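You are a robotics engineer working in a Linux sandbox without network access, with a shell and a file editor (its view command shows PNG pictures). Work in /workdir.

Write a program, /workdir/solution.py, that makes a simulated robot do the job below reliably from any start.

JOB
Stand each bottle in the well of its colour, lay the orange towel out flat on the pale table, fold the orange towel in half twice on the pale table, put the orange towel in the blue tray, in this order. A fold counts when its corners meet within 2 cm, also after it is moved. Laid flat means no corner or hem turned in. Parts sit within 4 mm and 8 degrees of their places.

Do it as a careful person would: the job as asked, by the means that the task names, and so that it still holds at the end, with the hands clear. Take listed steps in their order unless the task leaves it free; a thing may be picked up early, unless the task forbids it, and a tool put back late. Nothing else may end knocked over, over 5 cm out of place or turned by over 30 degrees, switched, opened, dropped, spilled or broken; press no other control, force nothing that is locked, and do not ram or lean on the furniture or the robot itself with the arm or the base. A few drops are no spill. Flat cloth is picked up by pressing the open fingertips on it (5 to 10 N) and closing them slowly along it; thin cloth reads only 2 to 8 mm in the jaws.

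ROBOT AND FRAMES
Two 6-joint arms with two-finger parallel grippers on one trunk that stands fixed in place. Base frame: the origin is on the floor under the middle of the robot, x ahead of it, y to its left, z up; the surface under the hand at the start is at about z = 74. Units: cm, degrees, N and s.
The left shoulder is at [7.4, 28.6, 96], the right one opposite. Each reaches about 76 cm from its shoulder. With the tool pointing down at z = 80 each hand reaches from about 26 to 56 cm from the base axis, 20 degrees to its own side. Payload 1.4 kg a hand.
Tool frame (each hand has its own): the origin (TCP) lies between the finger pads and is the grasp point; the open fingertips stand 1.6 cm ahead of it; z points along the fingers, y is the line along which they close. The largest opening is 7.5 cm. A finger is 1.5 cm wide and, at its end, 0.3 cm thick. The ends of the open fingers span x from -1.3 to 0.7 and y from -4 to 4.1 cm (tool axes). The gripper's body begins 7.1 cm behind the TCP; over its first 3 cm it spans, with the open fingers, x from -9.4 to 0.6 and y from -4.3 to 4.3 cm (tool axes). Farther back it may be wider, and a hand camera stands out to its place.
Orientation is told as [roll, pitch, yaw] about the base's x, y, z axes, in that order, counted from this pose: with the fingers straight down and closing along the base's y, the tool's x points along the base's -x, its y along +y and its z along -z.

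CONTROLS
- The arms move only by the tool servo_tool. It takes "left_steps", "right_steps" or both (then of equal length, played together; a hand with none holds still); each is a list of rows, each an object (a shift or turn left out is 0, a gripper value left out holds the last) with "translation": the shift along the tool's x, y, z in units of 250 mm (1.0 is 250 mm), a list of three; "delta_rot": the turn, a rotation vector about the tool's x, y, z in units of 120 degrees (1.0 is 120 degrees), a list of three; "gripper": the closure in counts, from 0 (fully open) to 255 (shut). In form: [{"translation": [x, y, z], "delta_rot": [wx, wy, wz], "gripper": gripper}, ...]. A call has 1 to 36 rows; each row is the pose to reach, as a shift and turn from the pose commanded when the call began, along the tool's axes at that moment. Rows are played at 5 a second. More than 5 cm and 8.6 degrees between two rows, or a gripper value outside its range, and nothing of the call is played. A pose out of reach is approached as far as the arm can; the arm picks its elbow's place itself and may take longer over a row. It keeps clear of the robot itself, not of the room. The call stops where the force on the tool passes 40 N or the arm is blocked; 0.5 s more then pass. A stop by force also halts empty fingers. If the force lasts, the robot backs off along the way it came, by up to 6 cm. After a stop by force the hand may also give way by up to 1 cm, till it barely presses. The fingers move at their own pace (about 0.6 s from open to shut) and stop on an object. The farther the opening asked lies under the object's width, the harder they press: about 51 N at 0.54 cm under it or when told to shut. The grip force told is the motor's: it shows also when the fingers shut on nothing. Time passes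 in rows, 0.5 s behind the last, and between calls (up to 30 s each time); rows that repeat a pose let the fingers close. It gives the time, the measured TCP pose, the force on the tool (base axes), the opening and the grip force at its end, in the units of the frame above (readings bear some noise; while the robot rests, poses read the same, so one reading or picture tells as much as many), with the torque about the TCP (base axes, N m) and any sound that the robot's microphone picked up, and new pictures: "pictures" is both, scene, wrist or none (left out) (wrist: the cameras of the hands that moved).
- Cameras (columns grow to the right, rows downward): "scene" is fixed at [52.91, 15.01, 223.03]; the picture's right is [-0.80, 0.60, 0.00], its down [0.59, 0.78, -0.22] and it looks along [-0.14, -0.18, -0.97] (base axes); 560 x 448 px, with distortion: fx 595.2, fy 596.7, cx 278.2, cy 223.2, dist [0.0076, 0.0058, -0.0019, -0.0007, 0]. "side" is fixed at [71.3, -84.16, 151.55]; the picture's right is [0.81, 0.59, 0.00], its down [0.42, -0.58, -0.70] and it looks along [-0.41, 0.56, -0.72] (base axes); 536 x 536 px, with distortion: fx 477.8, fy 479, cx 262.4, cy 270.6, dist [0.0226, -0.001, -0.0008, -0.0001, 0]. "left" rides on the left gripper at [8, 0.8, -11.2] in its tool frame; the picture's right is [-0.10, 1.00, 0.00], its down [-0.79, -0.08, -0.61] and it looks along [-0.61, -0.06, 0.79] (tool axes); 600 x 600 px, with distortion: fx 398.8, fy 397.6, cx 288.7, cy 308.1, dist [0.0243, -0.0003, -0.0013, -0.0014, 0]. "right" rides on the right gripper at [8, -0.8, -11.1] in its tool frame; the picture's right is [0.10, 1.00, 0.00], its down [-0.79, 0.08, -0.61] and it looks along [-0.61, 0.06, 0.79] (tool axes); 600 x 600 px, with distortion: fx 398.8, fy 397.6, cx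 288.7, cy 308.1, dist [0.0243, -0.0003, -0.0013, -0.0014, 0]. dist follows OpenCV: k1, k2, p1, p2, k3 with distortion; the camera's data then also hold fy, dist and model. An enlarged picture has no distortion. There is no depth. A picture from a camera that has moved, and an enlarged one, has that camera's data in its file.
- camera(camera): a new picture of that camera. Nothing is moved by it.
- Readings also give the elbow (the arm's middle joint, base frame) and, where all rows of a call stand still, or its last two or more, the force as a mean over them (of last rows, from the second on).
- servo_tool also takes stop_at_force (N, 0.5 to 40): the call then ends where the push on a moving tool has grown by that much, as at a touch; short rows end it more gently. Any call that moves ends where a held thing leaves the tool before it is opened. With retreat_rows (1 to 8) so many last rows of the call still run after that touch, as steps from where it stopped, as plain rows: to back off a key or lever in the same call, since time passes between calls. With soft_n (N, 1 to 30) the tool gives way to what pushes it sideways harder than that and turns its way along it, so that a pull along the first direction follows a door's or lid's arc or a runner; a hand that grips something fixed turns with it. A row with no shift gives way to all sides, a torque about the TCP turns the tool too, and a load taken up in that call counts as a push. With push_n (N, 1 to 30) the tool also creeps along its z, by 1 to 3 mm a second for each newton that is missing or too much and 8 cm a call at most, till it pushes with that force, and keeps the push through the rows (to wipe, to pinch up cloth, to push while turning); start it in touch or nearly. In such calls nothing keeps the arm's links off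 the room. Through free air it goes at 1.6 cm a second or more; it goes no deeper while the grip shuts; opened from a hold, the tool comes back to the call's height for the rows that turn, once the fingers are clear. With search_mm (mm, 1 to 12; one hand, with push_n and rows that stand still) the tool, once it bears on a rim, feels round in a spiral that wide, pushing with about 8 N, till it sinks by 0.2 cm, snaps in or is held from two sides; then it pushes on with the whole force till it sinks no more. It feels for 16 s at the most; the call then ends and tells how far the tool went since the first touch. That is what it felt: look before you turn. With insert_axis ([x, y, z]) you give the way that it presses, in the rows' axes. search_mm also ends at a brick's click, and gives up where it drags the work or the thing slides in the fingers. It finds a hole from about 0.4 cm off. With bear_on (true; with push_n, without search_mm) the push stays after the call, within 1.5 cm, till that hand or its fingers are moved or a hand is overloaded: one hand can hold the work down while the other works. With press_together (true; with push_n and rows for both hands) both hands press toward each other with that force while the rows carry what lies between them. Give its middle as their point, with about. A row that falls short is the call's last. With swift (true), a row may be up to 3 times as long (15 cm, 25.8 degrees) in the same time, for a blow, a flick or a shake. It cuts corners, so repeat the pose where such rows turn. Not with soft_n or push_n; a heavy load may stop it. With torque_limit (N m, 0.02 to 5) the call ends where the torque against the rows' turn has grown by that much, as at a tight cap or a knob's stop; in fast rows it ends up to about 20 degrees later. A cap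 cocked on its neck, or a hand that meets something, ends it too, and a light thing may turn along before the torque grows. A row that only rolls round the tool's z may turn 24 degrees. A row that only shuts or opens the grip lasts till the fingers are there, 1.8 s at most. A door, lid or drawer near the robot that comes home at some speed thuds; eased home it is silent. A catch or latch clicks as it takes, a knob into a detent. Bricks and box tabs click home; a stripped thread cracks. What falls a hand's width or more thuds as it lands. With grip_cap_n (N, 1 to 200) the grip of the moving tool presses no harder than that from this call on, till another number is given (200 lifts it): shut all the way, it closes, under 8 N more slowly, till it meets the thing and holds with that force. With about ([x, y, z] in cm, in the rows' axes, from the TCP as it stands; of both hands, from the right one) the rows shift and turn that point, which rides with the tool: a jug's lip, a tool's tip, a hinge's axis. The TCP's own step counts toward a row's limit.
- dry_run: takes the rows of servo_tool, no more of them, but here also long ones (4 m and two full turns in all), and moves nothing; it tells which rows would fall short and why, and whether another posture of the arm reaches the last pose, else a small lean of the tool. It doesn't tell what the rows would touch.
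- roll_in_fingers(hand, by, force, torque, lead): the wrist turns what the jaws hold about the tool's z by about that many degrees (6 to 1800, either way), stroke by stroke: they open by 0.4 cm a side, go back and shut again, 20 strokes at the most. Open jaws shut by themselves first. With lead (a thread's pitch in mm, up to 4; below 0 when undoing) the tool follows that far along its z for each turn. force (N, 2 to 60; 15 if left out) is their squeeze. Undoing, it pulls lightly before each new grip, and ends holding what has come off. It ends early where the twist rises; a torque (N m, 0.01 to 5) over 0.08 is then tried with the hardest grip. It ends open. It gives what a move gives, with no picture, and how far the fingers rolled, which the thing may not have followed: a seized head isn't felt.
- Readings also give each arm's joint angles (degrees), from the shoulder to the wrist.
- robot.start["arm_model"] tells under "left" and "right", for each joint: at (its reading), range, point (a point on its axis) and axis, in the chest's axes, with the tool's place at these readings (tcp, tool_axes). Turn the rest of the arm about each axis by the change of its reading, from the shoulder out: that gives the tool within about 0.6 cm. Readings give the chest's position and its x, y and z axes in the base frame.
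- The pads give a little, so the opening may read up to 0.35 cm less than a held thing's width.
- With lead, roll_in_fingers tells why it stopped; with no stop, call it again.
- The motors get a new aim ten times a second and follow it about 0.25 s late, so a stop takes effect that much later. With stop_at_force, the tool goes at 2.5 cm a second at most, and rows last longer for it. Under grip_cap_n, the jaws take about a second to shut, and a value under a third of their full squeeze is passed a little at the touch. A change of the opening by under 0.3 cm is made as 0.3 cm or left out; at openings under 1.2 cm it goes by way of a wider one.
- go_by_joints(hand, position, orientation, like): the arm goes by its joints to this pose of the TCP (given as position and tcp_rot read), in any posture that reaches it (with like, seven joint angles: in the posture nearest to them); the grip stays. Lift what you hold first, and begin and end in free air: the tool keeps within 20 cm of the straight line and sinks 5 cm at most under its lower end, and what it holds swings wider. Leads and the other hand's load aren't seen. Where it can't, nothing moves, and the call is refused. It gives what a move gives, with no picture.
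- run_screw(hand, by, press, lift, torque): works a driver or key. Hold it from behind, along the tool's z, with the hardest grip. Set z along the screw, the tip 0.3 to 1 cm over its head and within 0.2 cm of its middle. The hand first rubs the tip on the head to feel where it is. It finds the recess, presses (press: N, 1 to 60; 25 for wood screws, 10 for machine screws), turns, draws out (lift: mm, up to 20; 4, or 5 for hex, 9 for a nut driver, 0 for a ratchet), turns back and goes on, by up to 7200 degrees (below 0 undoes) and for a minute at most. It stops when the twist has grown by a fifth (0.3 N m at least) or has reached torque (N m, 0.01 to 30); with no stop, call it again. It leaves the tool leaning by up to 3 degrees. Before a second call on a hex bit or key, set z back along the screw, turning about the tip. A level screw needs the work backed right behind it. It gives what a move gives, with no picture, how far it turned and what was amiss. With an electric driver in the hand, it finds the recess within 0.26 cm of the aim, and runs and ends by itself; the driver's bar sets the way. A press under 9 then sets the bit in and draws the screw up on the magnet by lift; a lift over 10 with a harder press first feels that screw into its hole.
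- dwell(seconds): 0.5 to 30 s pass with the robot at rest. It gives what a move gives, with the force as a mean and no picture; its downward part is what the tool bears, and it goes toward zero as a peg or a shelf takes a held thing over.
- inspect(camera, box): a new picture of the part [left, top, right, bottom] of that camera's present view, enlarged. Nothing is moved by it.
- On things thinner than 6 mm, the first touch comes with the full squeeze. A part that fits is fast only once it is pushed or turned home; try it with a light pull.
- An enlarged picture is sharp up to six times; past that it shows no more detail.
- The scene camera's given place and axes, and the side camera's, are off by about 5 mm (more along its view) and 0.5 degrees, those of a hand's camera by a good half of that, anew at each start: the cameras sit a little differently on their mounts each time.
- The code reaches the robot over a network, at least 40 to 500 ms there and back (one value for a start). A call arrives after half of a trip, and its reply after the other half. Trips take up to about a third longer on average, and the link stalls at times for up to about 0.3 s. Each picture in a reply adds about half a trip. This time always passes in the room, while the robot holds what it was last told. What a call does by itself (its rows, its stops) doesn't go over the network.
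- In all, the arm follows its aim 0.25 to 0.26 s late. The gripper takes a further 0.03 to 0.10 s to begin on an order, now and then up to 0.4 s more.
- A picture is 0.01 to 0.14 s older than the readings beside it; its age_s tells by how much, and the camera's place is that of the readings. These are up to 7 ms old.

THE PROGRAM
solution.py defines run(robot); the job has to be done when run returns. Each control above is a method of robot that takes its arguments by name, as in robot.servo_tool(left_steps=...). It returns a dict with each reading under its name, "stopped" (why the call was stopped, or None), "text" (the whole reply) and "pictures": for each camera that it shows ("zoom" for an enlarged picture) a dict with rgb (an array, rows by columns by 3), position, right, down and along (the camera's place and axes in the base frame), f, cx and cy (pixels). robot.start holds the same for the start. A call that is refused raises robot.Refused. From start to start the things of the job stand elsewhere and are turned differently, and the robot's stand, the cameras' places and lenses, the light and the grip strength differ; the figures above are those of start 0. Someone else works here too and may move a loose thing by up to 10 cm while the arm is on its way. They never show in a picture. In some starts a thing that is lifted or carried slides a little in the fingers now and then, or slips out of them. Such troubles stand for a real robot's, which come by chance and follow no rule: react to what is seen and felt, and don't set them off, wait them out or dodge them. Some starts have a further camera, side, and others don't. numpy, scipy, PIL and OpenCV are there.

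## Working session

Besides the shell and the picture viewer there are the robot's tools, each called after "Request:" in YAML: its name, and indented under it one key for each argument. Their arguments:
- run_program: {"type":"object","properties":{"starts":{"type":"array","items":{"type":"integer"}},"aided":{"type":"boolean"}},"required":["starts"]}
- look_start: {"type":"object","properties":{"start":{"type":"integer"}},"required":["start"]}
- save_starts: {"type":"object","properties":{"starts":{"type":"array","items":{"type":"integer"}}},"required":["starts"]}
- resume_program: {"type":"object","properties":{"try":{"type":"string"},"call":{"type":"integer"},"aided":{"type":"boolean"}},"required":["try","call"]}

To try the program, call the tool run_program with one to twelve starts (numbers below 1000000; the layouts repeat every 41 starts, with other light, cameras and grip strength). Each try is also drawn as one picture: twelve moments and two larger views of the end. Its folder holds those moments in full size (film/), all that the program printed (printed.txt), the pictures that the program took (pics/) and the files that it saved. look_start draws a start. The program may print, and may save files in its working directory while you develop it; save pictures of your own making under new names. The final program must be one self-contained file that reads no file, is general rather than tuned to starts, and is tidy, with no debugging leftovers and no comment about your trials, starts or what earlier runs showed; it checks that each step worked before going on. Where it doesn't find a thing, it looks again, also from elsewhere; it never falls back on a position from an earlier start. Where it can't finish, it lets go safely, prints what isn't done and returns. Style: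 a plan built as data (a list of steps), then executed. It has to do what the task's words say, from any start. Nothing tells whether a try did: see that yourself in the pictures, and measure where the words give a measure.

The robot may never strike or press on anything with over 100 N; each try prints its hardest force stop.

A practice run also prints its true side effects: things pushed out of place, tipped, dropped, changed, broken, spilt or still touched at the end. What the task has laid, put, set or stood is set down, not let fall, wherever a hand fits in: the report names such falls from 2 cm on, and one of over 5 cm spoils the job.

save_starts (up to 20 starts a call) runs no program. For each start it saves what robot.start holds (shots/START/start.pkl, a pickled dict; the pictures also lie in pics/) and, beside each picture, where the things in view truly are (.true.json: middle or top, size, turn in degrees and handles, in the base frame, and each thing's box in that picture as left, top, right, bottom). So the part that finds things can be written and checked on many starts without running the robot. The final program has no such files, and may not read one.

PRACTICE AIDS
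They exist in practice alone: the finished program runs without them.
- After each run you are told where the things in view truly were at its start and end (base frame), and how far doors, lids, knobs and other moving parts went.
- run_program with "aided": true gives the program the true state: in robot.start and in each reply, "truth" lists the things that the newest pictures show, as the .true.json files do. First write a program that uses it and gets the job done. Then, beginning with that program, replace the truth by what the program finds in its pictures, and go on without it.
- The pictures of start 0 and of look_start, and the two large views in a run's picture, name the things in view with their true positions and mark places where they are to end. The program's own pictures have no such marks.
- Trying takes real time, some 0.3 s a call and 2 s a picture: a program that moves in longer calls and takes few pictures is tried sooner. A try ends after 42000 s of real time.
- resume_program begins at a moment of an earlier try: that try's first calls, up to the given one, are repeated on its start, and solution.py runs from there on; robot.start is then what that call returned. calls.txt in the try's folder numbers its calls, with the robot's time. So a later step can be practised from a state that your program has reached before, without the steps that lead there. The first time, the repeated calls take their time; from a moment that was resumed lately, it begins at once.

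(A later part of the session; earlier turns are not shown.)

```bash
cd /workdir && cat src/p7_cloth.py src/p9_job.py
```

```text
# ---------------------------------------------------------------- handling cloth

EMPTY_JAWS = 0.03
SPLAY = 36.0
FIRST_LIFT = 3.5 * UP
TILTS = np.hstack([combinations(*[range(-105, 106, 15)] * 3), combinations(*[range(-10, 11, 5)] * 3)]).T
TILTS = TILTS[norm(TILTS) <= 106]
PLATE_BERTH = OWN_BODY[0]._replace(rounding=1.5)

# One finger pins the cloth at the anchor. The other starts outside it, lower by the tilt, and
# sweeps along the bearing inward.
Pinch = namedtuple("Pinch", "anchor inward opening tilt")


def best_pair(poses, costs):
    """The least cost for one or both hands, and the pose or row of poses that each takes for it."""
    if len(poses) == 1:
        (hand, total), = costs.items()
        return total.min(), {hand: chosen(poses[hand], total.argmin())}
    few = {hand: np.argsort(costs[hand])[:90] for hand in HANDS}
    (left, radii), (right, _) = (arm_balls(hand, chosen(poses[hand], few[hand]), HAND_ROOM)
                                 for hand in HANDS)
    gap = norm(left[:, None, ..., :7, None, :] - right[..., None, :7, :]) - radii[:7, None] - radii[:7]
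    total = (costs["left"][few["left"], None] + costs["right"][few["right"]]
             + tightness(gap.reshape(*gap.shape[:2], -1).min(-1)))
    picks = np.unravel_index(total.argmin(), total.shape)
    return total.min(), {hand: chosen(poses[hand], few[hand][k]) for hand, k in zip(HANDS, picks)}


def to_inner_finger(pinch, R):
    return R[..., 1] * np.sign(R[..., 1] @ heading(pinch.inward))[..., None]


def closed_to(pinch, pose, width):
    """The pose at which jaws that have closed to this width keep to the anchor and to the table."""
    return shifted(pose, (pinch.opening - width) / 2 * to_inner_finger(pinch, pose.R) * [1, 1, -1])


def plan_pinches(rig, pinches, obstacles, freedom, then=None, yaws=(90, -90), leans=range(-30, 43, 6),
                 play=20):
    """The cost and the hands' poses for their pinches.

    freedom tells how far the jaws may turn. then gives each hand a motion that is to follow, and
    play how far they may turn during that.
    """
    off, flip, lean = combinations(freedom * np.arange(-2, 3) / 1.5, yaws, leans)
    poses, costs, obstacles = {}, {}, obstacles + [PLATE_BERTH]
    for hand, pinch in pinches.items():
        R = (attitude(pinch.inward + flip + off, 0, -np.sign(flip) * pinch.tilt)
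             @ turn_by(np.outer(lean, [0, -1, 0])))
        tips = pinch.anchor - pinch.opening / 2 * to_inner_finger(pinch, R)
        # A leaning finger stands on one corner of its end.
        tips += 0.5 * R[..., 0] * np.clip(3 * R[:, 2:, 0], -1, 1)
        poses[hand] = low = tip_pose(tips, R)
        other = rig.arms[opposite(hand)].aim if len(pinches) == 1 else None
        costs[hand] = (off / freedom) ** 2 + (lean / 25) ** 2 + sum(
            awkwardness(rig, hand, pose, obstacles, opening, other) / 2.5 for pose, opening in (
                (aloft(low), pinch.opening), (shifted(low, 7 * UP), pinch.opening),
                (low, pinch.opening), (closed_to(pinch, low, 1.0), 1.0)))
        if then:
            later = awkwardness(rig, hand, joined(then[hand], low), obstacles)
            change = np.hypot(np.subtract.outer(off + flip, off + flip), np.subtract.outer(lean, lean))
            costs[hand] += np.minimum((later + (change / play) ** 2).min(1), 30)
    return best_pair(poses, costs)


def hover(rig, poses, obstacles, opening):
    """Bring open hands a little over their poses, from above."""
    approach(rig, {hand: aloft(pose) for hand, pose in poses.items()}, obstacles, opening=opening)
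    rig.travel({hand: [shifted(pose, z * UP) for z in (7, 5)] for hand, pose in poses.items()})


def gather(rig, hand, pinch, pose):
    """Press open fingertips on the cloth, and close them along it."""
    widths = np.r_[[pinch.opening] * 4, np.arange(pinch.opening, 1.2, -0.5), 0]
    # Rows in which a hand stands still would each wait for the fingers.
    way = {hand: [shifted(closed_to(pinch, pose, width), 0.12 * (1 - k % 2) * pose.R[:, 0])
                  for k, width in enumerate(widths)]}
    pressing = {"push_n": 6, "insert_axis": (-UP @ pose.R).tolist()}
    stopped = rig.move(way, opening=widths, **pressing)
    if stopped and rig.arms[hand].opening > pinch.opening - 1:
        stopped = rig.move(way, opening=widths, loaded=True)
    if stopped:
        rig.set_jaws([hand], 0.0, **pressing)


def pinch_cloth(rig, pinches, poses, obstacles, thickness=EMPTY_JAWS):
    """Pinch up cloth of at least this thickness; gives where each hand's inner finger came down on it."""
    rig.travel({hand: [shifted(pose, z * UP) for z in (2.8, 1.6, 0.9, 0.4, 0)] for hand, pose in poses.items()},
               loaded=True)
    pinned = {hand: pinches[hand].anchor + rig.arms[hand].pose.p - pose.p for hand, pose in poses.items()}
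    for hand, pose in poses.items():
        gather(rig, hand, pinches[hand], pose)
    dbg("dragged", [rig.arms[h].tip - pinned[h] for h in poses], [rig.arms[h].opening for h in poses])  #dbg
    if min(rig.arms[hand].opening for hand in poses) < thickness:
        let_go(rig, {hand: -heading(pinches[hand].inward) for hand in poses}, obstacles)
        raise Trouble("a pinch missed the cloth, or a layer of it")
    rig.travel({hand: [Pose(rig.arms[hand].pose.p + FIRST_LIFT, pose.R)] for hand, pose in poses.items()},
               speed=8)
    check_hold(rig, poses)
    return pinned


def holding(rig):
    return [hand for hand, arm in rig.arms.items() if EMPTY_JAWS < arm.opening < 3]


def check_hold(rig, hands):
    for hand in hands:
        if hand not in holding(rig):
            raise Trouble(f"the {hand} hand holds no cloth")


def pursue(rig, ways, **options):
    """Lead hands through their waypoints, going on where a pose between two of them falls short."""
    hand = next(iter(ways))
    for _ in range(4):
        path = stacked([rig.arms[hand].aim] + ways[hand]).p
        stopped = rig.move(ways, **options)
        if stopped != OUT_OF_REACH:
            break
        away = norm(path - rig.arms[hand].pose.p)
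        passed = np.argmin(away[:-1] + away[1:] - norm(np.diff(path, axis=0)))
        ways = {name: way[passed:] for name, way in ways.items()}
    return stopped


def carry(rig, stations, obstacles, pitching=0.5, **options):
    """Lead held cloth through stations.

    A station is ({hand: the fingertip's place with the tool's axes}, how far these may turn).
    pitching is what a turn about the line between the hands costs, as against other turns.
    """
    poses = {hand: arm.aim for hand, arm in rig.arms.items()}
    ways, obstacles = {hand: [] for hand in stations[0][0]}, obstacles + [PLATE_BERTH]
    for tips, freedom in stations:
        between = unit(tips["left"].p - tips["right"].p) if len(tips) > 1 else np.zeros(3)
        tilts = TILTS @ turn("z", -bearing(between))
        turned = (norm(tilts) ** 2 + (pitching - 1) * (tilts @ between) ** 2) / freedom ** 2
        choices, costs = {}, {}
        for hand, tip in tips.items():
            choices[hand] = tip_pose(tip.p, turn_by(tilts) @ tip.R)
            motion = norm(inverse(hand, choices[hand]) - inverse(hand, poses[hand]))
            other = None if len(tips) > 1 else poses[opposite(hand)]
            costs[hand] = (turned + (motion / 120) ** 2
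                           + awkwardness(rig, hand, choices[hand], obstacles, other=other))
        cost, best = best_pair(choices, costs)
        dbg("  carry", [(h[0], tips[h].p, turn_vector(best[h].R @ tips[h].R.T).round()) for h in tips], cost)  #dbg
        if np.isinf(cost):
            raise Trouble("the cloth cannot be carried there")
        poses.update(best)
        for hand in tips:
            ways[hand].append(best[hand])
    stopped = pursue(rig, ways, loaded=len(ways) > 1, **options)
    arrived = all(norm(rig.arms[hand].pose.p - way[-1].p) < 2.5 for hand, way in ways.items())
    if stopped and not arrived and (stopped == OUT_OF_REACH or "stop_at_force" not in options):
        raise Trouble(stopped)
    check_hold(rig, ways)


def station(yaws, line, ahead, height, span, splay, freedom, lean=0.0):
    """Hands over a line on the table; splay turns their jaws toward the corners' diagonals.

    ahead, height, splay and lean are for both hands alike, or pairs for the left and the right one.
    """
    rows = np.transpose(np.broadcast_arrays(ahead, [span / 2, -span / 2], height, splay, lean))
    return {hand: Pose(placed(line, row[:3]),
                       line.R @ turn("y", -row[4]) @ attitude(yaws[hand] + HANDS[hand] * row[3]))
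            for hand, row in zip(HANDS, rows) if hand in yaws}, freedom


def paired(hand, own, other):
    """A hand's own value and the other hand's, as a pair for the left and the right one."""
    return (own, other) if hand == "left" else (other, own)


def yaw_to_cloth(pinch, pose):
    return 90 * np.sign(wrapped(yaw_of(pose.R) - pinch.inward))


def let_go(rig, outward, obstacles, dabs=()):
    """Open the jaws with the inner fingers at rest, and leave each the way that its hem points.

    On their way these fingers dab the hem down, at the given distances.
    """
    aims, widths = {hand: rig.arms[hand].aim for hand in outward}, np.arange(1.5, 5.6)

    def leg(hand, width, along, rise):
        aim = aims[hand]
        drift = aim.R[:, 1] * np.sign(aim.R[:, 1] @ outward[hand])
        pose = shifted(aim, drift * (width - 0.5) / 2 + along * outward[hand] + rise * UP)
        lowest = placed(pose, FINGERTIP)[2] - abs(drift[2]) * width / 2
        return shifted(pose, max(TABLE_Z + 0.9 - lowest, 0) * UP)

    def room_along(hand, way):
        return min(clearance(hand, stacked(way), obstacles + [PLATE_BERTH], widths[-1]).min(), 0.3)

    rig.move({hand: [leg(hand, w, 0, 0) for w in widths] for hand in aims}, opening=widths, loaded=True)
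    # A hem that is to be dabbed at its very end is first left free to spring open.
    path = [(0, 2.2), (dabs[0] - 1, 1)] if dabs and dabs[0] > 1 else []
    path += [(at + 0.2 * k, rise) for at in dabs for k, rise in enumerate((0.2, -1.1, -1.1, 0.3))]
    path += [(dabs[-1] + 1, 2), (dabs[-1] + 1.2, 4)] if dabs else [(0.6, 0.3), (1, 2), (1.5, 4)]
    rig.move({hand: max(([leg(hand, widths[-1], share * along, rise) for along, rise in path]
                         for share in (1, 0.5, 0)), key=partial(room_along, hand)) for hand in aims},
             speed=8, loaded=True)
    raise_hands(rig, obstacles, outward)


# ---------------------------------------------------------------- the job

# act makes one attempt and looks at its outcome, and done judges that outcome. After a mishap,
# recover puts down what the hands hold and looks afresh. needs is the step whose outcome this one
# builds on, and after are steps that go before it but that it can do without.
Step = namedtuple("Step", "name act done recover attempts needs after", defaults=[None, ()])


def recover_bottles(rig, room):
    if not holds_bottle(rig, room):
        room.held = None
        rig.set_jaws(HANDS, 3.9, grip_cap_n=200)
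    survey_bench(rig, room)
    if room.held:
        park_bottle(rig, room)


def recover_towel(rig, room):
    """Lay down whatever cloth the hands still hold, and look at it afresh."""
    tips = {hand: rig.arms[hand].tip for hand in holding(rig)}
    top = max((tip[2] for tip in tips.values()), default=TABLE_Z)
    tips = {hand: tip for hand, tip in tips.items() if tip[2] > top - 12}
    with contextlib.suppress(Trouble):
        for hand in set(HANDS) - set(tips):
            rig.set_jaws([hand], 5.0, rest=2)
            raise_hands(rig, room.obstacles(), [hand])
            if top > TABLE_Z + 24:
                make_way(rig, hand, room.obstacles())
        if tips:
            way = placed(plan_lane(room.obstacles())[1], [30, 0, 0]) - np.mean(list(tips.values()), 0)
            way *= top > TABLE_Z + 24
            carry(rig, [({hand: Pose(at_height(tip + along * way, tip[2] + down * (TABLE_Z + 3.5 - tip[2])),
                                     rig.arms[hand].aim.R) for hand, tip in tips.items()}, 40)
                        for along, down in ((0.7, 0.3), (1, 1))], room.obstacles(but=["tray"]), speed=12)
    rig.set_jaws(HANDS, 5.0)
    survey_towel(rig, room)


def empty_hands(rig, room):
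    (recover_bottles if room.held else recover_towel)(rig, room)


def hands_are_clear(rig, room):
    return not room.held and all(arm.opening > 3 and arm.tip[2] > TRAVEL_Z - 3 for arm in rig.arms.values())


def build_plan(rig):
    """The steps of the job, in their order."""
    ready = Step("calibrate the arms and the cameras", calibrate, lambda room: room.calibrated,
                 lambda rig, room: raise_hands(rig, []), 3)
    bench = Step("find the bottles' holder", survey_bench, lambda room: room.holder,
                 recover_bottles, 3, ready)
    bottles = Step("stand each bottle in its well", seat_next_bottle, all_seated,
                   recover_bottles, 30, bench)
    found = Step("find the towel and the tray", survey_towel, lambda room: room.towel and room.tray,
                 recover_towel, 3, bench)
    roomy = Step("make room for the towel", make_room, has_room, recover_towel, 8)
    flat = Step("lay the towel out flat", flatten_towel, lies_flat, recover_towel, 30,
                found, [bottles, roomy])
    halved = Step("fold the towel in half", partial(fold_towel, FIRST_FOLD), is_halved,
                  recover_towel, 16, flat, [bottles])
    quartered = Step("fold the towel in half again", partial(fold_towel, SECOND_FOLD), is_quartered,
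                     recover_towel, 12, halved)
    fetched = Step("bring the tray up to the towel", fetch_tray, partial(tray_is_near, rig),
                   recover_towel, 16, quartered)
    stowed = Step("put the towel in the tray", put_in_tray, is_stowed, recover_towel, 12,
                  fetched, [bottles])
    tidy = Step("put the tray back", lambda rig, room: move_tray(rig, room, room.tray_home),
                lambda room: not room.tray_home or tray_is_at(room, room.tray_home, 2.5), recover_towel, 6)
    clear = Step("leave the hands empty and clear", empty_hands, partial(hands_are_clear, rig), empty_hands, 2)
    kept = Step("leave the towel in the tray with its corners within 2 cm", None,
                lambda room: is_stowed(room) and room.gap <= FOLD_TOLERANCE, None, 0)
    return [ready, bench, bottles, found, flat, halved, quartered, stowed, tidy, clear, kept]


def attempt(rig, room, name, action):
    """Run an action; gives what went wrong, if anything did."""
    try:
        action(rig, room)
    except Exception as trouble:
        print(f"{name}: {trouble}")
        dbg("TROUBLE", trouble, "" if isinstance(trouble, Trouble) else traceback.format_exc())  #dbg
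        return str(trouble)
    return None


def carry_out(rig, room, step):
    """Attempt a step until it is done, making good the steps that go before it if need be."""
    while not step.done(room):
        if room.tries[step.name] >= step.attempts or step.needs and not carry_out(rig, room, step.needs):
            return False
        for earlier in step.after:
            carry_out(rig, room, earlier)
        room.tries[step.name] += 1
        dbg("STEP", step.name, room.tries[step.name]); dbg_cap(60 if "flat" in step.name else 200)  #dbg
        mishap, declined, rig.declined = attempt(rig, room, step.name, step.act), rig.declined, 0
        for _ in range(3):
            if not mishap or not attempt(rig, room, step.name, step.recover):
                break
        rig.declined = declined + 1 if mishap == OUT_OF_REACH else 0
    return True


def run(robot):
    rig, room, undone = Rig(robot), Room(), []
    for step in build_plan(rig):
        if step.needs in undone or not carry_out(rig, room, step):
            undone.append(step)
    print("Not done: " + "; ".join(step.name for step in undone) if undone else "The job is done.")
```

```bash
cd /workdir && python3 dev/t1.py 089 85 | cut -c1-220 | head -120; grep -n "slide\|in reach" runs/089_start85/log.txt | cut -c1-260 | head -40
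```

```text
089_start85 b b b b b FLAT@183[136] L51 !stopped in row 4 (left hand): th FLAT@249[161] !the hanging towel's end is out o FLAT@304[187] L31 L49 !no tip of the towel is in reach FLAT@446[245] L50 S26 shake FLAT@552[286] d

362:[238 436s] TROUBLE no tip of the towel is in reach 
510:[304 594s] in reach 1 5.06
558:[324 632s] in reach 2 0.28
865:[466 974s] in reach 1 1.78
911:[485 1012s] in reach 2 0.31
1150:[598 1277s] in reach 1 inf
1151:[598 1277s] slide 10.0 10 -7.0 2.08 {'left': (array([ 0., -7.]), array([-0.41, -0.41])), 'right': (array([15.,  8.]), array([-0.41, -0.21]))}
1206:[626 1326s] in reach 1 inf
1207:[626 1326s] slide 10.0 10 -3.94 2.08 {'left': (array([-15.  , -18.94]), array([-0.41, -0.41])), 'right': (array([15.  , 11.06]), array([-0.41, -0.21]))}
1227:[635 1344s] in reach 1 inf
1228:[635 1344s] slide 10.0 10 -3.09 2.08 {'left': (array([-15.  , -18.09]), array([-0.41, -0.41])), 'right': (array([15.  , 11.91]), array([-0.41, -0.21]))}
```

```bash
cd /workdir && sed -n 1135,1260p runs/089_start85/log.txt | cut -c1-330
```

```text
[592 1269s]    mv r tip [ 26.63 -19.61  75.73] err [ 0.19 -0.12  0.12] 0.76 F [ 0.5 -0.3  1.2] w 0.34   ['stops so far: 1, the hardest at 48 N']
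[593 1270s]    mv l tip [24.87  6.49 76.68] err [ 0.21 -0.47  0.08] 1.21 F [0.5 0.6 1.7] w 5.51   ['stops so far: 1, the hardest at 48 N']
[593 1270s]    mv r tip [ 24.45 -20.75  76.04] err [0.11 0.01 0.08] 0.47 F [ 1.2  1.5 -0.9] w 5.55   ['stops so far: 1, the hardest at 48 N']
[594 1273s]    mv l tip [22.22  8.69 80.79] err [ 0.01 -0.04  0.18] 0.37 F [ 1.3 -0.5 -1.4] w 5.51   ['stops so far: 1, the hardest at 48 N']
[594 1273s]    mv r tip [ 21.97 -22.47  80.04] err [0.05 0.05 0.07] 0.64 F [ 2.  -0.3 -1.2] w 5.55   ['stops so far: 1, the hardest at 48 N']
[595 1274s]    mv l tip [22.25  8.77 88.05] err [0.05 0.03 0.04] 0.37 F [ 0.8  0.3 -0.9] w 5.51   ['stops so far: 1, the hardest at 48 N']
[595 1274s]    mv r tip [ 21.97 -22.51  88.07] err [0.04 0.01 0.06] 0.49 F [-0.6  0.8 -1.2] w 5.55   ['stops so far: 1, the hardest at 48 N']
[595 1274s] LAID draw_out
[596 1277s]    mv l tip [19.11  7.46 98.27] err [ 0.14 -0.02  0.24] 0.96 F [ 1.2 -0.8  1.4] w 5.51   ['stops so far: 1, the hardest at 48 N']
[596 1277s]    mv r tip [ 22.65 -49.95  98.3 ] err [-0.08  0.    0.24] 0.67 F [-0.5  1.4 -1.4] w 5.55   ['stops so far: 1, the hardest at 48 N']
[597 1277s] tray 0.07 [ 50.2  -52.71  74.  ] -23.27 2.9
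[598 1277s] TOWEL area 1339.3 at [44.42 -4.59] 7.0 sides [28.99 45.51 29.59 44.76] ragged 0.88 flaws [0.1, 0.2, 0.1, 0.4]
[598 1277s]       TRUE [ 20.    6.6  74.3  22.5 -22.4  74.8  67.8 -19.3  74.3  64.7  10.3  74.3] top 75.4 open 0.99 gaps03,12,01,23 [44.85 45.41 29.11 29.76]
[598 1277s] TOP 0.99 [0.22 0.05] [ 0.13 -0.02] [0.19 0.45] [0.12 0.16] 1 inf
[598 1277s] STEP fold the towel in half 3
[598 1277s] in reach 1 inf
[598 1277s] slide 10.0 10 -7.0 2.08 {'left': (array([ 0., -7.]), array([-0.41, -0.41])), 'right': (array([15.,  8.]), array([-0.41, -0.21]))}
[599 1283s]    mv l tip [53.2   6.46 89.17] err [ 0.09 -0.08  0.1 ] 0.59 F [ 4.  -1.4  1. ] w 6.0   ['stops so far: 1, the hardest at 48 N']
[599 1283s]    mv r tip [ 55.47 -13.25  89.24] err [-0.11  0.05  0.15] 0.42 F [-5.  -0.9 -1.4] w 6.04   ['stops so far: 1, the hardest at 48 N']
[600 1284s]    mv l tip [53.15  6.49 80.41] err [ 0.04 -0.05  0.22] 0.55 F [-0.2  0.   1.1] w 6.0   ['stops so far: 1, the hardest at 48 N']
[600 1284s]    mv r tip [ 55.55 -13.28  80.54] err [-0.04  0.02  0.32] 0.42 F [ 2.9  1.1 -0.2] w 6.04   ['stops so far: 1, the hardest at 48 N']
[601 1286s]    mv l tip [53.08  6.49 75.32] err [-0.03 -0.06  0.13] 0.62 F [-1.  -1.2  1.9] w 6.0   ['stops so far: 1, the hardest at 48 N']
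[601 1286s]    mv r tip [ 55.68 -13.28  75.47] err [0.09 0.01 0.26] 0.35 F [-1.8 -0.3  1.2] w 6.04   ['stops so far: 1, the hardest at 48 N']
[602 1289s]    mv l tip [56.22  3.11 74.61] err [ 0.25  0.09 -0.59] 0.66 F [ 1.4 -1.   3.3] w 6.0 {'push_n': 2}  ['stops so far: 1, the hardest at 48 N']
[602 1289s]    mv r tip [ 56.5  -16.94  74.38] err [ 0.48  0.05 -0.83] 0.66 F [-6.1 -0.8  1.4] w 6.04 {'push_n': 2}  ['stops so far: 1, the hardest at 48 N']
[603 1290s]    mv l tip [56.3   3.1  76.66] err [ 0.08 -0.02 -0.44] 0.36 F [ 2.1 -0.9 -1.5] w 6.0   ['stops so far: 1, the hardest at 48 N']
[603 1290s]    mv r tip [ 56.33 -16.95  76.58] err [-0.19 -0.02 -0.3 ] 0.27 F [-3.7 -0.6 -1.3] w 6.04   ['stops so far: 1, the hardest at 48 N']
[604 1291s]    mv l tip [53.28  3.03 87.73] err [ 0.08 -0.09 -0.26] 0.73 F [ 3.8 -2.5 -0.6] w 6.0   ['stops so far: 1, the hardest at 48 N']
[604 1291s]    mv r tip [ 53.43 -17.1   87.68] err [-0.12 -0.16 -0.32] 0.35 F [ 0.7  0.5 -0.9] w 6.04   ['stops so far: 1, the hardest at 48 N']
[605 1294s]    mv l tip [19.26  7.71 97.73] err [ 0.27  0.22 -0.3 ] 0.71 F [ 1.7 -1.6  1.8] w 6.0   ['stops so far: 1, the hardest at 48 N']
[605 1294s]    mv r tip [ 22.43 -50.05  97.91] err [-0.28 -0.09 -0.13] 0.64 F [ 1.1 -0.6 -0.4] w 6.04   ['stops so far: 1, the hardest at 48 N']
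[606 1294s] tray 0.08 [ 50.19 -52.72  74.  ] -23.29 2.9
[607 1294s] TOWEL area 1319.69 at [44.97 -4.69] 4.88 sides [29.64 45.5  29.27 43.47] ragged 1.69 flaws [0.1, 0.2, 0.1, 0.6]
[607 1294s]       TRUE [ 21.7   7.4  74.3  22.4 -22.3  74.8  67.8 -19.9  74.3  65.4   9.4  74.3] top 75.5 open 0.98 gaps03,12,01,23 [43.75 45.46 29.71 29.4 ]
[607 1294s] TOP 0.99 [0.23 0.06] [ 0.1  -0.01] [0.15 0.28] [0.11 0.  ] 1 inf
[607 1294s] STEP lay the towel out flat 11
[607 1294s] take corners 1.82 {'left': (np.float64(53.0), array([-0.16, -0.26, -0.95])), 'right': (np.float64(-51.0), array([-0.11,  0.18, -0.98]))}
[608 1300s]    mv l tip [22.85  7.16 88.92] err [-0.25  0.04 -0.03] 0.84 F [1.2 0.6 0.1] w 5.7   ['stops so far: 1, the hardest at 48 N']
[608 1300s]    mv r tip [ 24.6  -20.17  88.9 ] err [-0.07  0.05 -0.03] 0.18 F [ 0.6  0.3 -0.3] w 5.74   ['stops so far: 1, the hardest at 48 N']
[609 1301s]    mv l tip [22.86  7.05 79.75] err [-0.25 -0.07  0.09] 0.43 F [0.2 0.1 1. ] w 5.7   ['stops so far: 1, the hardest at 48 N']
[609 1301s]    mv r tip [ 24.55 -20.07  79.6 ] err [-0.14  0.15 -0.01] 0.42 F [ 0.9 -0.2  2. ] w 5.74   ['stops so far: 1, the hardest at 48 N']
[610 1301s] confirm left 2.5 73 0
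[610 1301s] confirm left -2.5 73 0
[611 1301s] confirm right 2.5 73 0
[611 1301s] confirm right -2.5 73 0
[612 1303s]    mv l tip [22.73  6.84 75.05] err [-0.36 -0.24  0.38] 0.93 F [-0.1  2.6 10.5] w 5.66   ['stops so far: 1, the hardest at 48 N']
[612 1303s]    mv r tip [ 24.54 -20.13  74.6 ] err [-0.13  0.09  0.01] 0.46 F [0.3 0.4 2.5] w 5.74   ['stops so far: 1, the hardest at 48 N']
[613 1307s]    mv l tip [24.03  5.61 74.58] err [-1.25  0.35 -0.07] 2.79 F [-2.3  2.6  6.1] w 0.0 {'push_n': 6, 'insert_axis': [-0.3089111019688468, 0.026176948307873153, 0.9507306129801858]}  ['stops so far: 1, the hardest at 48 N']
[614 1310s]    mv r tip [ 25.77 -17.94  74.02] err [-1.01  0.36 -0.48] 2.57 F [-1.1 -3.4  8.7] w 0.42 {'push_n': 6, 'insert_axis': [-0.20784044467402638, -0.026176948307873146, 0.9778124139808154]}  ['stops so far: 1, the hardest at 48 N']
[614 1310s] dragged [array([-1.31,  0.09, -0.39]), array([-1.21,  0.59, -0.59])] [0.0, 0.42]
[615 1312s]    mv l tip [22.96  6.48 74.85] err [ 0.88 -0.62 -0.12] 1.29 F [ 2.2 -1.8 -2.2] w 5.47   ['stops so far: 1, the hardest at 48 N']
[615 1312s]    mv r tip [ 24.64 -19.77  74.49] err [ 0.7  -0.26 -0.48] 0.69 F [ 1.6  0.  -1.5] w 5.55   ['stops so far: 1, the hardest at 48 N']
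[616 1313s]    mv l tip [23.01  6.58 78.21] err [ 0.92 -0.53 -0.28] 0.89 F [ 0.2 -0.1 -2.4] w 5.47   ['stops so far: 1, the hardest at 48 N']
[616 1313s]    mv r tip [ 23.55 -20.55  77.45] err [ 0.78 -0.1  -0.55] 0.42 F [-0.2 -0.8 -1.2] w 5.55   ['stops so far: 1, the hardest at 48 N']
[617 1315s]    mv l tip [22.98  6.73 87.63] err [ 0.89 -0.4  -0.37] 0.61 F [ 0.8 -0.3 -1.4] w 5.47   ['stops so far: 1, the hardest at 48 N']
[617 1315s]    mv r tip [ 23.46 -20.59  87.44] err [ 0.67 -0.15 -0.56] 0.3 F [-0.1 -0.8 -1.7] w 5.55   ['stops so far: 1, the hardest at 48 N']
[617 1315s] TROUBLE a pinch missed the cloth, or a layer of it 
[618 1316s]    mv r tip [ 23.5  -20.66  87.42] err [ 0.02 -0.06 -0.02] 0.11 F [-1.3 -0.2 -0.6] w 5.05   ['stops so far: 1, the hardest at 48 N']
[619 1317s]    mv l tip [23.02  6.71 87.65] err [ 0.05 -0.03  0.02] 0.1 F [-0.6  0.   0. ] w 4.98   ['stops so far: 1, the hardest at 48 N']
[620 1318s]    mv l tip [23.02  6.71 87.65] err [ 0.05 -0.03  0.03] 0.11 F [-0.4  1.   0.1] w 4.98   ['stops so far: 1, the hardest at 48 N']
[620 1318s]    mv r tip [ 23.57 -20.66  87.44] err [ 0.07 -0.07  0.01] 0.2 F [-1.4  1.  -0.6] w 5.05   ['stops so far: 1, the hardest at 48 N']
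[621 1321s]    mv r tip [ 22.79 -50.01  98.11] err [ 0.06 -0.07  0.06] 0.39 F [-1.2  2.1 -2.7] w 5.05   ['stops so far: 1, the hardest at 48 N']
[622 1321s] RESURVEY
[623 1326s]    mv l tip [19.07  7.37 98.06] err [ 0.07 -0.12  0.03] 0.41 F [ 0.5 -0.5 -1.2] w 4.98   ['stops so far: 1, the hardest at 48 N']
[625 1326s] holder score 1.65
[625 1326s] holder fit 1101 1122 0.12 [-0.09 -0.07 -0.    0.01  0.1  -0.09]
[625 1326s] tray 0.08 [ 50.19 -52.72  74.  ] -23.29 2.9
[626 1326s] TOWEL area 1324.4 at [44.86 -4.55] 3.94 sides [28.32 44.97 29.57 43.83] ragged 1.03 flaws [1.2, 0.1, 0.1, 0.4]
[626 1326s]       TRUE [ 22.    7.5  74.3  22.5 -20.9  75.7  67.2 -20.4  74.3  65.7   9.4  74.3] top 75.7 open 0.98 gaps03,12,01,23 [43.74 44.7  28.4  29.84]
[626 1326s] TOP 0.99 [0.2  0.04] [ 0.07 -0.03] [0.5  0.23] [0.15 0.31] 1 inf
[626 1326s] STEP fold the towel in half 4
[626 1326s] in reach 1 inf
[626 1326s] slide 10.0 10 -3.94 2.08 {'left': (array([-15.  , -18.94]), array([-0.41, -0.41])), 'right': (array([15.  , 11.06]), array([-0.41, -0.21]))}
[627 1333s]    mv l tip [54.24  6.13 89.21] err [0.09 0.01 0.14] 0.26 F [-6.1  3.5 -1.5] w 5.97   ['stops so far: 1, the hardest at 48 N']
[627 1333s]    mv r tip [ 55.59 -14.02  89.22] err [ 0.04 -0.18  0.13] 0.22 F [-1.5 -1.1  0.6] w 6.04   ['stops so far: 1, the hardest at 48 N']
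[628 1334s]    mv l tip [54.24  6.07 80.44] err [ 0.09 -0.05  0.25] 0.17 F [ 2.4 -0.2  1. ] w 5.97   ['stops so far: 1, the hardest at 48 N']
[628 1334s]    mv r tip [ 55.63 -13.91  80.47] err [ 0.08 -0.08  0.26] 0.28 F [0.  0.6 0.1] w 6.04   ['stops so far: 1, the hardest at 48 N']
[629 1335s]    mv l tip [54.24  6.09 75.56] err [ 0.1  -0.02  0.36] 0.17 F [ 0.  -0.2  1.4] w 5.97   ['stops so far: 1, the hardest at 48 N']
[629 1335s]    mv r tip [ 55.71 -14.    75.43] err [ 0.16 -0.17  0.22] 0.37 F [-0.3  0.5  0.7] w 6.04   ['stops so far: 1, the hardest at 48 N']
[630 1339s]    mv l tip [56.48  2.55 74.57] err [ 0.5   0.01 -0.62] 0.69 F [-4.4  3.3  3.3] w 5.97 {'push_n': 2}  ['stops so far: 1, the hardest at 48 N']
[630 1339s]    mv r tip [ 56.48 -17.61  74.38] err [ 0.45 -0.13 -0.84] 0.34 F [-4.8 -0.9  0.7] w 6.04 {'push_n': 2}  ['stops so far: 1, the hardest at 48 N']
[631 1339s]    mv l tip [56.49  2.52 76.72] err [ 0.01 -0.04 -0.35] 0.24 F [ 6.2 -3.6 -1.7] w 5.97   ['stops so far: 1, the hardest at 48 N']
[631 1339s]    mv r tip [ 56.47 -17.65  76.55] err [-0.03 -0.05 -0.33] 0.35 F [-1.4  0.1 -1.5] w 6.04   ['stops so far: 1, the hardest at 48 N']
[632 1341s]    mv l tip [53.5   2.47 87.69] err [ 0.04 -0.08 -0.3 ] 0.53 F [-5.8  3.9 -2. ] w 5.97   ['stops so far: 1, the hardest at 48 N']
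[632 1341s]    mv r tip [ 53.54 -17.65  87.72] err [ 0.02 -0.05 -0.27] 0.35 F [-1.4 -0.4 -1.3] w 6.04   ['stops so far: 1, the hardest at 48 N']
[633 1344s]    mv l tip [19.09  7.72 97.65] err [ 0.1   0.23 -0.38] 0.47 F [ 1.6 -1.   1.3] w 5.97   ['stops so far: 1, the hardest at 48 N']
[633 1344s]    mv r tip [ 22.79 -49.86  98.17] err [0.07 0.07 0.13] 0.62 F [ 1.4 -1.4  1.3] w 6.04   ['stops so far: 1, the hardest at 48 N']
[634 1344s] tray 0.08 [ 50.19 -52.72  74.  ] -23.33 3.23
[635 1344s] TOWEL area 1320.74 at [44.92 -4.67] 3.09 sides [28.34 44.94 29.29 44.13] ragged 1.35 flaws [1.9, 0.1, 0.0, 0.3]
[635 1344s]       TRUE [ 21.9   7.6  74.3  22.5 -20.9  75.7  67.  -20.7  74.3  66.1   8.7  74.3] top 75.7 open 0.97 gaps03,12,01,23 [44.21 44.5  28.51 29.41]
[635 1344s] TOP 0.99 [0.22 0.03] [ 0.12 -0.03] [0.38 0.17] [0.15 0.36] 1 inf
[635 1344s] STEP fold the towel in half 5
[635 1344s] in reach 1 inf
[635 1344s] slide 10.0 10 -3.09 2.08 {'left': (array([-15.  , -18.09]), array([-0.41, -0.41])), 'right': (array([15.  , 11.91]), array([-0.41, -0.21]))}
[636 1349s]    mv l tip [54.23  5.58 89.09] err [-0.14 -0.27  0.02] 0.61 F [-4.6  2.4 -1.2] w 5.97   ['stops so far: 1, the hardest at 48 N']
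[636 1349s]    mv r tip [ 55.49 -14.12  89.02] err [ 0.04 -0.   -0.05] 0.42 F [-1.8 -1.4  0.1] w 6.04   ['stops so far: 1, the hardest at 48 N']
[637 1350s]    mv l tip [54.16  5.57 80.22] err [-0.21 -0.28  0.03] 0.56 F [-0.2 -0.4  1. ] w 5.97   ['stops so far: 1, the hardest at 48 N']
[637 1350s]    mv r tip [ 55.47 -14.12  80.25] err [ 0.02 -0.    0.05] 0.23 F [-1.   0.3  0.6] w 6.04   ['stops so far: 1, the hardest at 48 N']
[638 1352s]    mv l tip [54.19  5.59 75.24] err [-0.16 -0.26  0.05] 0.59 F [ 1.  -0.6  1.3] w 5.97   ['stops so far: 1, the hardest at 48 N']
[638 1352s]    mv r tip [ 55.46 -14.07  75.16] err [ 0.01  0.04 -0.04] 0.3 F [-3.3 -1.5  0.9] w 6.04   ['stops so far: 1, the hardest at 48 N']
[639 1355s]    mv l tip [56.18  2.27 74.6 ] err [ 0.18 -0.25 -0.59] 0.25 F [-3.2  2.8  2.3] w 5.97 {'push_n': 2}  ['stops so far: 1, the hardest at 48 N']
[639 1355s]    mv r tip [ 56.61 -17.28  74.24] err [ 0.59  0.19 -0.98] 0.43 F [-5.1 -0.2  3.2] w 6.04 {'push_n': 2}  ['stops so far: 1, the hardest at 48 N']
[640 1356s]    mv l tip [56.16  2.32 76.74] err [-0.01  0.04 -0.36] 0.02 F [-1.  -1.  -0.9] w 5.97   ['stops so far: 1, the hardest at 48 N']
[640 1356s]    mv r tip [ 56.28 -17.3   76.38] err [-0.33 -0.02 -0.35] 0.76 F [ 2.3  0.9 -0.8] w 6.04   ['stops so far: 1, the hardest at 48 N']
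[641 1357s]    mv l tip [53.15  2.13 87.71] err [-0.02 -0.13 -0.29] 0.5 F [-1.6  2.5 -1.2] w 5.97   ['stops so far: 1, the hardest at 48 N']
[641 1357s]    mv r tip [ 53.27 -17.27  87.89] err [-0.03  0.02 -0.12] 0.09 F [-0.1 -0.4 -0.1] w 6.04   ['stops so far: 1, the hardest at 48 N']
[642 1360s]    mv l tip [19.06  7.53 97.88] err [ 0.06  0.04 -0.15] 0.24 F [ 0.8 -1.9  0.8] w 5.97   ['stops so far: 1, the hardest at 48 N']
[642 1360s]    mv r tip [ 22.51 -50.05  98.11] err [-0.21 -0.09  0.06] 0.71 F [ 2.3 -1.6  2.6] w 6.04   ['stops so far: 1, the hardest at 48 N']
[643 1360s] tray 0.07 [ 50.19 -52.71  74.  ] -23.27 2.9
[644 1360s] TOWEL area 1313.92 at [45.74 -5.49] 0.43 sides [28.84 45.15 29.33 43.56] ragged 2.06 flaws [1.0, 0.1, 0.0, 0.9]
[644 1360s]       TRUE [ 23.7   8.2  74.3  22.5 -20.9  75.7  67.2 -22.7  74.3  67.2   6.9  74.3] top 75.7 open 0.98 gaps03,12,01,23 [43.52 44.74 29.12 29.6 ]
[644 1360s] TOP 0.99 [0.31 0.06] [0.15 0.  ] [0.32 0.14] [0.16 0.25] 1 inf
[644 1360s] STEP lay the towel out flat 12
```

```bash
cd /workdir && cat src/p6_towel_see.py src/dbg.py
```

```text
# ---------------------------------------------------------------- seeing the towel

TOWEL_LENGTH, TOWEL_WIDTH, LAYER = 44.8, 29.8, 0.6
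# Points of the outline, anticlockwise and a quarter of a cm apart, and which of them are truly
# the towel's edge rather than that of the picture or of an arm.
Outline = namedtuple("Outline", "points sure")
# inward halves the corner; flaw is near 0 where it is square and sharp, with straight sides.
Corner = namedtuple("Corner", "point inward angle flaw")
# Corners and sides run anticlockwise from the near left; ragged is the outline's distance from them.
Sheet = namedtuple("Sheet", "pose corners sides ragged")


def find_towel(view, hidden, height=LAYER):
    """The towel's outline in a view; hidden tells which points of the table cannot be seen."""
    orange = coloured(view, "orange")
    parts = patches(morph(mask_from_above(view, orange, TABLE), cv2.MORPH_OPEN, 3), 900)
    if not parts:
        raise Trouble("the orange towel is not in sight")
    extent = TABLE.point(np.argwhere(parts[0]))
    grid = Grid(extent.min(0) - 5, extent.max(0) + 5, 0.08)
    mask = morph(mask_from_above(view, orange, grid, TABLE_Z + 0.7 * height), cv2.MORPH_OPEN, 2)
    points = traced(mask, grid)
    beside = points + 0.7 * unit(np.cross(np.roll(points, -2, 0) - np.roll(points, 2, 0), UP))
    on_wood = minimum_filter1d(sample(wooden(view), view.pixel(beside)), 7, mode="wrap") > 0.9
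    return Outline(points, view.shows(points, 4) & (on_wood | ~hidden(points)))


def traced(mask, grid):
    contours = cv2.findContours(mask.astype(np.uint8), cv2.RETR_EXTERNAL, cv2.CHAIN_APPROX_NONE)[0]
    if not contours:
        raise Trouble("the orange towel cannot be made out")
    points = smoothed(grid.point(max(contours, key=cv2.contourArea)[:, 0, ::-1]), 2)
    along = np.r_[0, np.cumsum(norm(np.diff(points, axis=0)))]
    return np.stack([np.interp(np.arange(0, along[-1], 0.25), along, v) for v in points.T], -1)


def sharp_edges(shade, step):
    """How much more a picture changes across a short line than it does round about."""
    offsets, rises = at_height(step * (np.indices((31, 31)).T - 15), 0), []
    for facing in range(0, 180, 12):
        across, along, _ = (offsets @ turn("z", facing)).T
        kernels = (across * np.exp(-(across / width) ** 2 - (along / 0.7) ** 2) for width in (0.13, 0.45))
        fine, broad = (cv2.filter2D(shade, -1, kernel / np.sum(kernel * across)) for kernel in kernels)
        rises.append(np.minimum(abs(fine), (fine - broad) * np.sign(fine)))
    return np.max(rises, axis=0)


def find_top(view, outline, height):
    """The outline of the towel's top layer, whose edges shade the layers under it."""
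    grid, z = Grid(outline.points.min(0) - 2, outline.points.max(0) + 2, 0.08), TABLE_Z + height
    cloth = mask_from_above(view, coloured(view, "orange"), grid, z)
    green = view.from_above(view.rgb[..., 1].astype(np.float32), grid, z)
    edges = sharp_edges(np.log(green + 10), grid.step)
    plain = morph(cloth & (edges < 2.4 * np.median(edges[cloth])), cv2.MORPH_ERODE, 3)
    points = traced(morph((patches(plain) or [plain])[0], cv2.MORPH_DILATE, 6) & cloth, grid)
    return Outline(points, view.shows(points, 4))


def smoothed(loop, sigma):
    return gaussian_filter1d(loop, sigma, axis=0, mode="wrap")


def area_within(points):
    return np.cross(points, np.roll(points, -1, 0))[:, 2].sum() / 2


def find_corners(outline):
    """All places where the outline juts out."""
    loop = smoothed(outline.points, 1.2)
    near, middle, far = (np.array([np.roll(loop, -k, 0), np.roll(loop, k, 0)]) for k in (4, 10, 16))
    sides = unit(far - near)
    angle = (bearing(sides[1]) - bearing(sides[0])) % 360
    bent = norm(np.cross(middle - near, sides)).sum(0)
    blunt = norm(np.cross(outline.points - near, sides)).sum(0)
    flaw = ((angle - 88) / 15) ** 2 + (bent / 0.2) ** 2 + (np.maximum(blunt - 0.25, 0) / 0.3) ** 2
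    jut = (bearing(middle[1] - loop) - bearing(middle[0] - loop)) % 360
    peaks = ((jut == minimum_filter1d(jut, 21, mode="wrap")) & (jut < 155)
             & minimum_filter1d(outline.sure, 17, mode="wrap"))
    inward = unit(np.cross(UP, middle[0] - middle[1]))
    return [Corner(outline.points[k], inward[k], angle[k], flaw[k]) for k in np.flatnonzero(peaks)]


def sight_lowest(view):
    """The line of sight to the lowest point of the hanging towel, if that is in view.

    Seen edge-on against the light, that point is a thin and pale spike.
    """
    pale = morph(coloured(view, "orange", 0.85), cv2.MORPH_OPEN, 1)
    for part in patches(morph(coloured(view, "orange"), cv2.MORPH_OPEN, 3), 1500):
        for _ in range(14):
            part = morph(part, cv2.MORPH_DILATE, 5) & pale
        rays = unit(view.ray(np.argwhere(part)[:, ::-1]))
        if rays[:, 2].max() > 0.4:
            dbg_lowest(view, part, unit(rays[rays[:, 2] < rays[:, 2].min() + 0.015].mean(0)))  #dbg
            return view.pose.p, unit(rays[rays[:, 2] < rays[:, 2].min() + 0.015].mean(0))
    return None


def crossing(sights, guess):
    """The point nearest to lines of sight, and by how much they miss it; guess settles what they leave open."""
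    def misses(point):
        return np.array([np.cross(point - eye, ray) for eye, ray in sights])

    point = least_squares(lambda point: np.append(misses(point), 0.06 * (point - guess)[:2]), guess).x
    return point, norm(misses(point)).max()


def edge_between(left, right):
    """A frame in the middle of an edge, with its y toward the left end."""
    return frame(at_height((left + right) / 2, TABLE_Z), bearing(left - right) - 90)


def fit_sheet(outline):
    """The four-sided figure that is nearest to an outline."""
    facing = (cv2.minAreaRect(outline.points[:, :2].astype(np.float32))[2] + 45) % 90 - 45
    corners = outline.points[(outline.points @ heading(facing + 135 + 90 * np.arange(4)).T).argmax(0)]
    sides = np.roll(corners, -1, 0) - corners
    inside = np.cross(unit(sides), outline.points[:, None] - corners)[..., 2].min(1)
    facing = bearing(sides[1] - sides[3] + np.cross(UP, sides[0] - sides[2]))
    return Sheet(frame(corners.mean(0), facing), corners, norm(sides), abs(inside).max())


def find_far_edge(outline, near, width):
    """The frame of the edge that stays on the table while the one at near is lifted."""
    points = outline.points[outline.sure]
    points = points[local(near, points)[:, 0] > 12]
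    if len(points) < 40:
        raise Trouble("the towel's far edge is not in sight")
    guess = Pose(placed(near, [np.percentile(local(near, points)[:, 0], 85), 0, 0]), near.R)
    points = points[local(guess, points)[:, 0] > -9]
    spread = np.array([5, 2, 0, 0, 0, 8])

    def misses(values):
        seen = local(moved(guess, values * spread), points)
        return np.r_[np.maximum(seen[:, 0], abs(seen[:, 1]) - width / 2) / 0.3, values]

    return moved(guess, spread * least_squares(misses, np.zeros(6), loss="soft_l1").x)


def corner_reach(points, pose, radius=1.0):
    """How far points reach outward along both axes of a frame, at its far and its near corners."""
    seen = local(pose, points)[:, :2] * np.array([[1, 1], [1, -1], [-1, 1], [-1, -1]])[:, None]
    return np.array([q[norm(q - q[q.sum(1).argmax()]) < radius].max(0) for q in seen])

# ---- development only
import pickle, traceback, sys, time
np.set_printoptions(precision=2, suppress=True, linewidth=220)
_LOG = open('log.txt', 'w', buffering=1)
_S = dict(n=0, t=0, truth={}, views=0, last=None)
def _f(x): return round(float(x), 2) if isinstance(x, (float, np.floating)) else x
def dbg(*a): print('[%d %.0fs]' % (_S['n'], _S['t']), *map(_f, a), file=_LOG)
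def dbg_move(rig, hand, goal, reply, options):
    arm = rig.arms[hand]
    dbg('   mv', hand[0], 'tip', arm.tip, 'err', arm.read.p - goal.p, norm(turn_vector(goal.R.T @ arm.read.R)), 'F', arm.force, 'w', arm.opening, options or '', reply['stopped'] or '',
        [l for l in reply['text'].split('\n') if not l.startswith(('left_', 'right_', 'chest', 'time', 'left joints', 'right joints', 'stopped in'))] or '')
def dbg_view(rig, view, name):
    _S['views'] += 1
    view.id = _S['n']
    with open('views.pkl', 'ab') as f:
        pickle.dump(dict(n=_S['n'], name=name, jpg=cv2.imencode('.jpg', view.rgb, [1, 97, cv2.IMWRITE_JPEG_SAMPLING_FACTOR, cv2.IMWRITE_JPEG_SAMPLING_FACTOR_444])[1], K=view.K, pose=tuple(view.pose), balance=view.balance, truth=dict(_S['truth']),
                         tools={h: tuple(a.pose) for h, a in rig.arms.items()}, openings={h: a.opening for h, a in rig.arms.items()}), f)
def dbg_img(name, rgb): cv2.imwrite('d%03d_%s.jpg' % (_S['n'], name), np.ascontiguousarray(rgb[..., ::-1]))
def truth(name): return _S['truth'].get(name)
def _take_truth(reply):
    for t in reply.get('truth') or []: _S['truth'][t['name']] = t
_call = Rig.call
def _logged(self, control, **k):
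    _S['n'] += 1
    reply = _call(self, control, **k)
    _S['t'] = reply.get('time', _S['t']); _S['last'] = reply
    _take_truth(reply)
    return reply
Rig.call = _logged
def save_cal(rig):
    pickle.dump(dict(errors={h: a.errors for h, a in rig.arms.items()}, scene=tuple(rig.scene.pose), balance=rig.balance), open('cal.pkl', 'wb'))
def dbg_bottle(view, mask, pose, room):
    im = view.rgb.copy(); im[morph(mask, cv2.MORPH_GRADIENT, 1) & mask] = (0, 255, 255)
    cv2.polylines(im, [cv2.convexHull(np.round(view.pixel(placed(pose, BOTTLE))).astype(np.int32))], True, (255, 0, 255), 1)
    for w in WELLS: cv2.polylines(im, [np.round(np.clip(view.pixel(placed(room.holder.pose, w + circle(2.125))), -9000, 9000)).astype(np.int32)], True, (0, 0, 0), 1)
    dbg_img('b', im)

def _true_towel():
    t = truth('orange towel')
    if not t: return ''
    c = np.array(t['own_corners'])
    return ('TRUE', c.ravel(), 'top', t['top_z'], 'open', t['lies_open'], 'gaps03,12,01,23', np.array([norm((c[a] - c[b])[:2]) for a, b in ((0, 3), (1, 2), (0, 1), (2, 3))]))
def dbg_towel(room):
    s = fit_sheet(room.towel)
    dbg('TOWEL area', area_within(room.towel.points), 'at', s.pose.p[:2], bearing(s.pose.R[:, 0]), 'sides', s.sides, 'ragged', s.ragged, 'flaws', [round(c.flaw, 1).item() for c in find_corners(room.towel)])
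    dbg('     ', *_true_towel())
    if room.top is not None:
        H = fit_sheet(room.towel).pose; dbg('TOP', area_within(room.top.points) / area_within(room.towel.points), *(corner_reach(room.towel.points, H, 2.6) - corner_reach(room.top.points, H)), room.layers, room.gap)
PICS = False
def dbg_side(rig, r=24):
    if not PICS or _S.get('side') is False: return
    try:
        if 'side' not in _S: _S['side'] = rig.call('camera', camera='side')['pictures']['side']
        p = np.mean([rig.arms[h].tip for h in holding(rig) or HANDS], axis=0); p[2] = (p[2] + 74) / 2
        v = View.of(_S['side']); px = v.pixel(p + circle(r)); c = px.mean(0); s = max(np.ptp(px, axis=0).max() / 2, 45)
        c = np.clip(c, s, np.array(v.rgb.shape[1::-1]) - s)
        dbg_img('side', rig.call('inspect', camera='side', box=[int(c[0] - s), int(c[1] - s), int(c[0] + s), int(c[1] + s)])['pictures']['zoom']['rgb'])
        dbg('     ', *_true_towel())
    except Trouble: _S['side'] = False
def dbg_hold(rig, side=False):
    if not PICS: return
    for h in holding(rig): rig.hand_view(h)
    if side: dbg_side(rig, 18)
    else: dbg('     ', *_true_towel())
CAP = 900
class Capped(BaseException): pass
def dbg_cap(more=0):
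    if _S['t'] > CAP + more: raise Capped
_run, _calibrate = run, calibrate
def calibrate(rig, room): _calibrate(rig, room); save_cal(rig)
def run(robot):
    _take_truth(robot.start)
    try: _run(robot)
    except Capped: print('capped')
def dbg_lowest(view, mask, ray):
    im = view.rgb.copy(); im[morph(mask, cv2.MORPH_GRADIENT, 1) & mask] = (0, 255, 255)
    cv2.circle(im, tuple(int(v) for v in view.pixel(view.pose.p + 20 * ray)), 9, (255, 0, 255), 2)
    dbg_img('low', im[::-1, ::-1])
```

```bash
cd /workdir && for d in runs/08[0-9]_start*; do n=$(grep -c "in reach 1" $d/log.txt); grep -H "in reach 1" $d/log.txt | awk '{print $1,$2,$NF}' | sed 's#runs/##; s#/log.txt##' | awk '$NF=="inf" || $NF>9' ; done | head -40; echo; cat runs/08[0-9]_start*/log.txt | grep -c "in reach 1"; cat runs/08[0-9]_start*/log.txt | grep "in reach 1" | awk '{print $NF}' | sort -n | tr '\n' ' '
```

```text
080_start2:[290 487s] 9.98
081_start14:[612 1288s] 9.83
081_start17:[626 1277s] inf
081_start17:[645 1310s] inf
081_start20:[340 530s] inf
081_start20:[372 571s] inf
081_start20:[396 606s] inf
081_start20:[420 640s] inf
081_start20:[440 672s] inf
081_start20:[460 704s] inf
081_start20:[480 735s] inf
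081_start20:[500 766s] inf
081_start20:[520 796s] inf
081_start20:[540 826s] inf
081_start20:[560 856s] inf
081_start20:[580 886s] inf
081_start20:[600 915s] inf
081_start20:[620 943s] inf
089_start85:[598 1277s] inf
089_start85:[626 1326s] inf
089_start85:[635 1344s] inf

87
inf inf inf inf inf inf inf inf inf inf inf inf inf inf inf inf inf inf inf 0.85 0.88 1.25 1.51 1.61 1.68 1.76 1.78 1.79 1.95 2.0 2.03 2.1 2.18 2.32 2.34 2.35 2.36 2.39 2.65 2.7 2.75 2.78 2.81 2.81 2.83 2.89 2.9 2.98 2.99 3.01 3.03 3.07 3.14 3.17 3.36 3.5 3.53 3.6 3.6 3.72 3.75 3.81 3.96 4.01 4.06 4.1 4.15 4.17 4.22 4.26 4.27 4.29 4.42 4.44 4.66 4.94 4.95 4.97 5.03 5.06 5.24 5.59 6.07 6.77 6.84 9.83 9.98 
```

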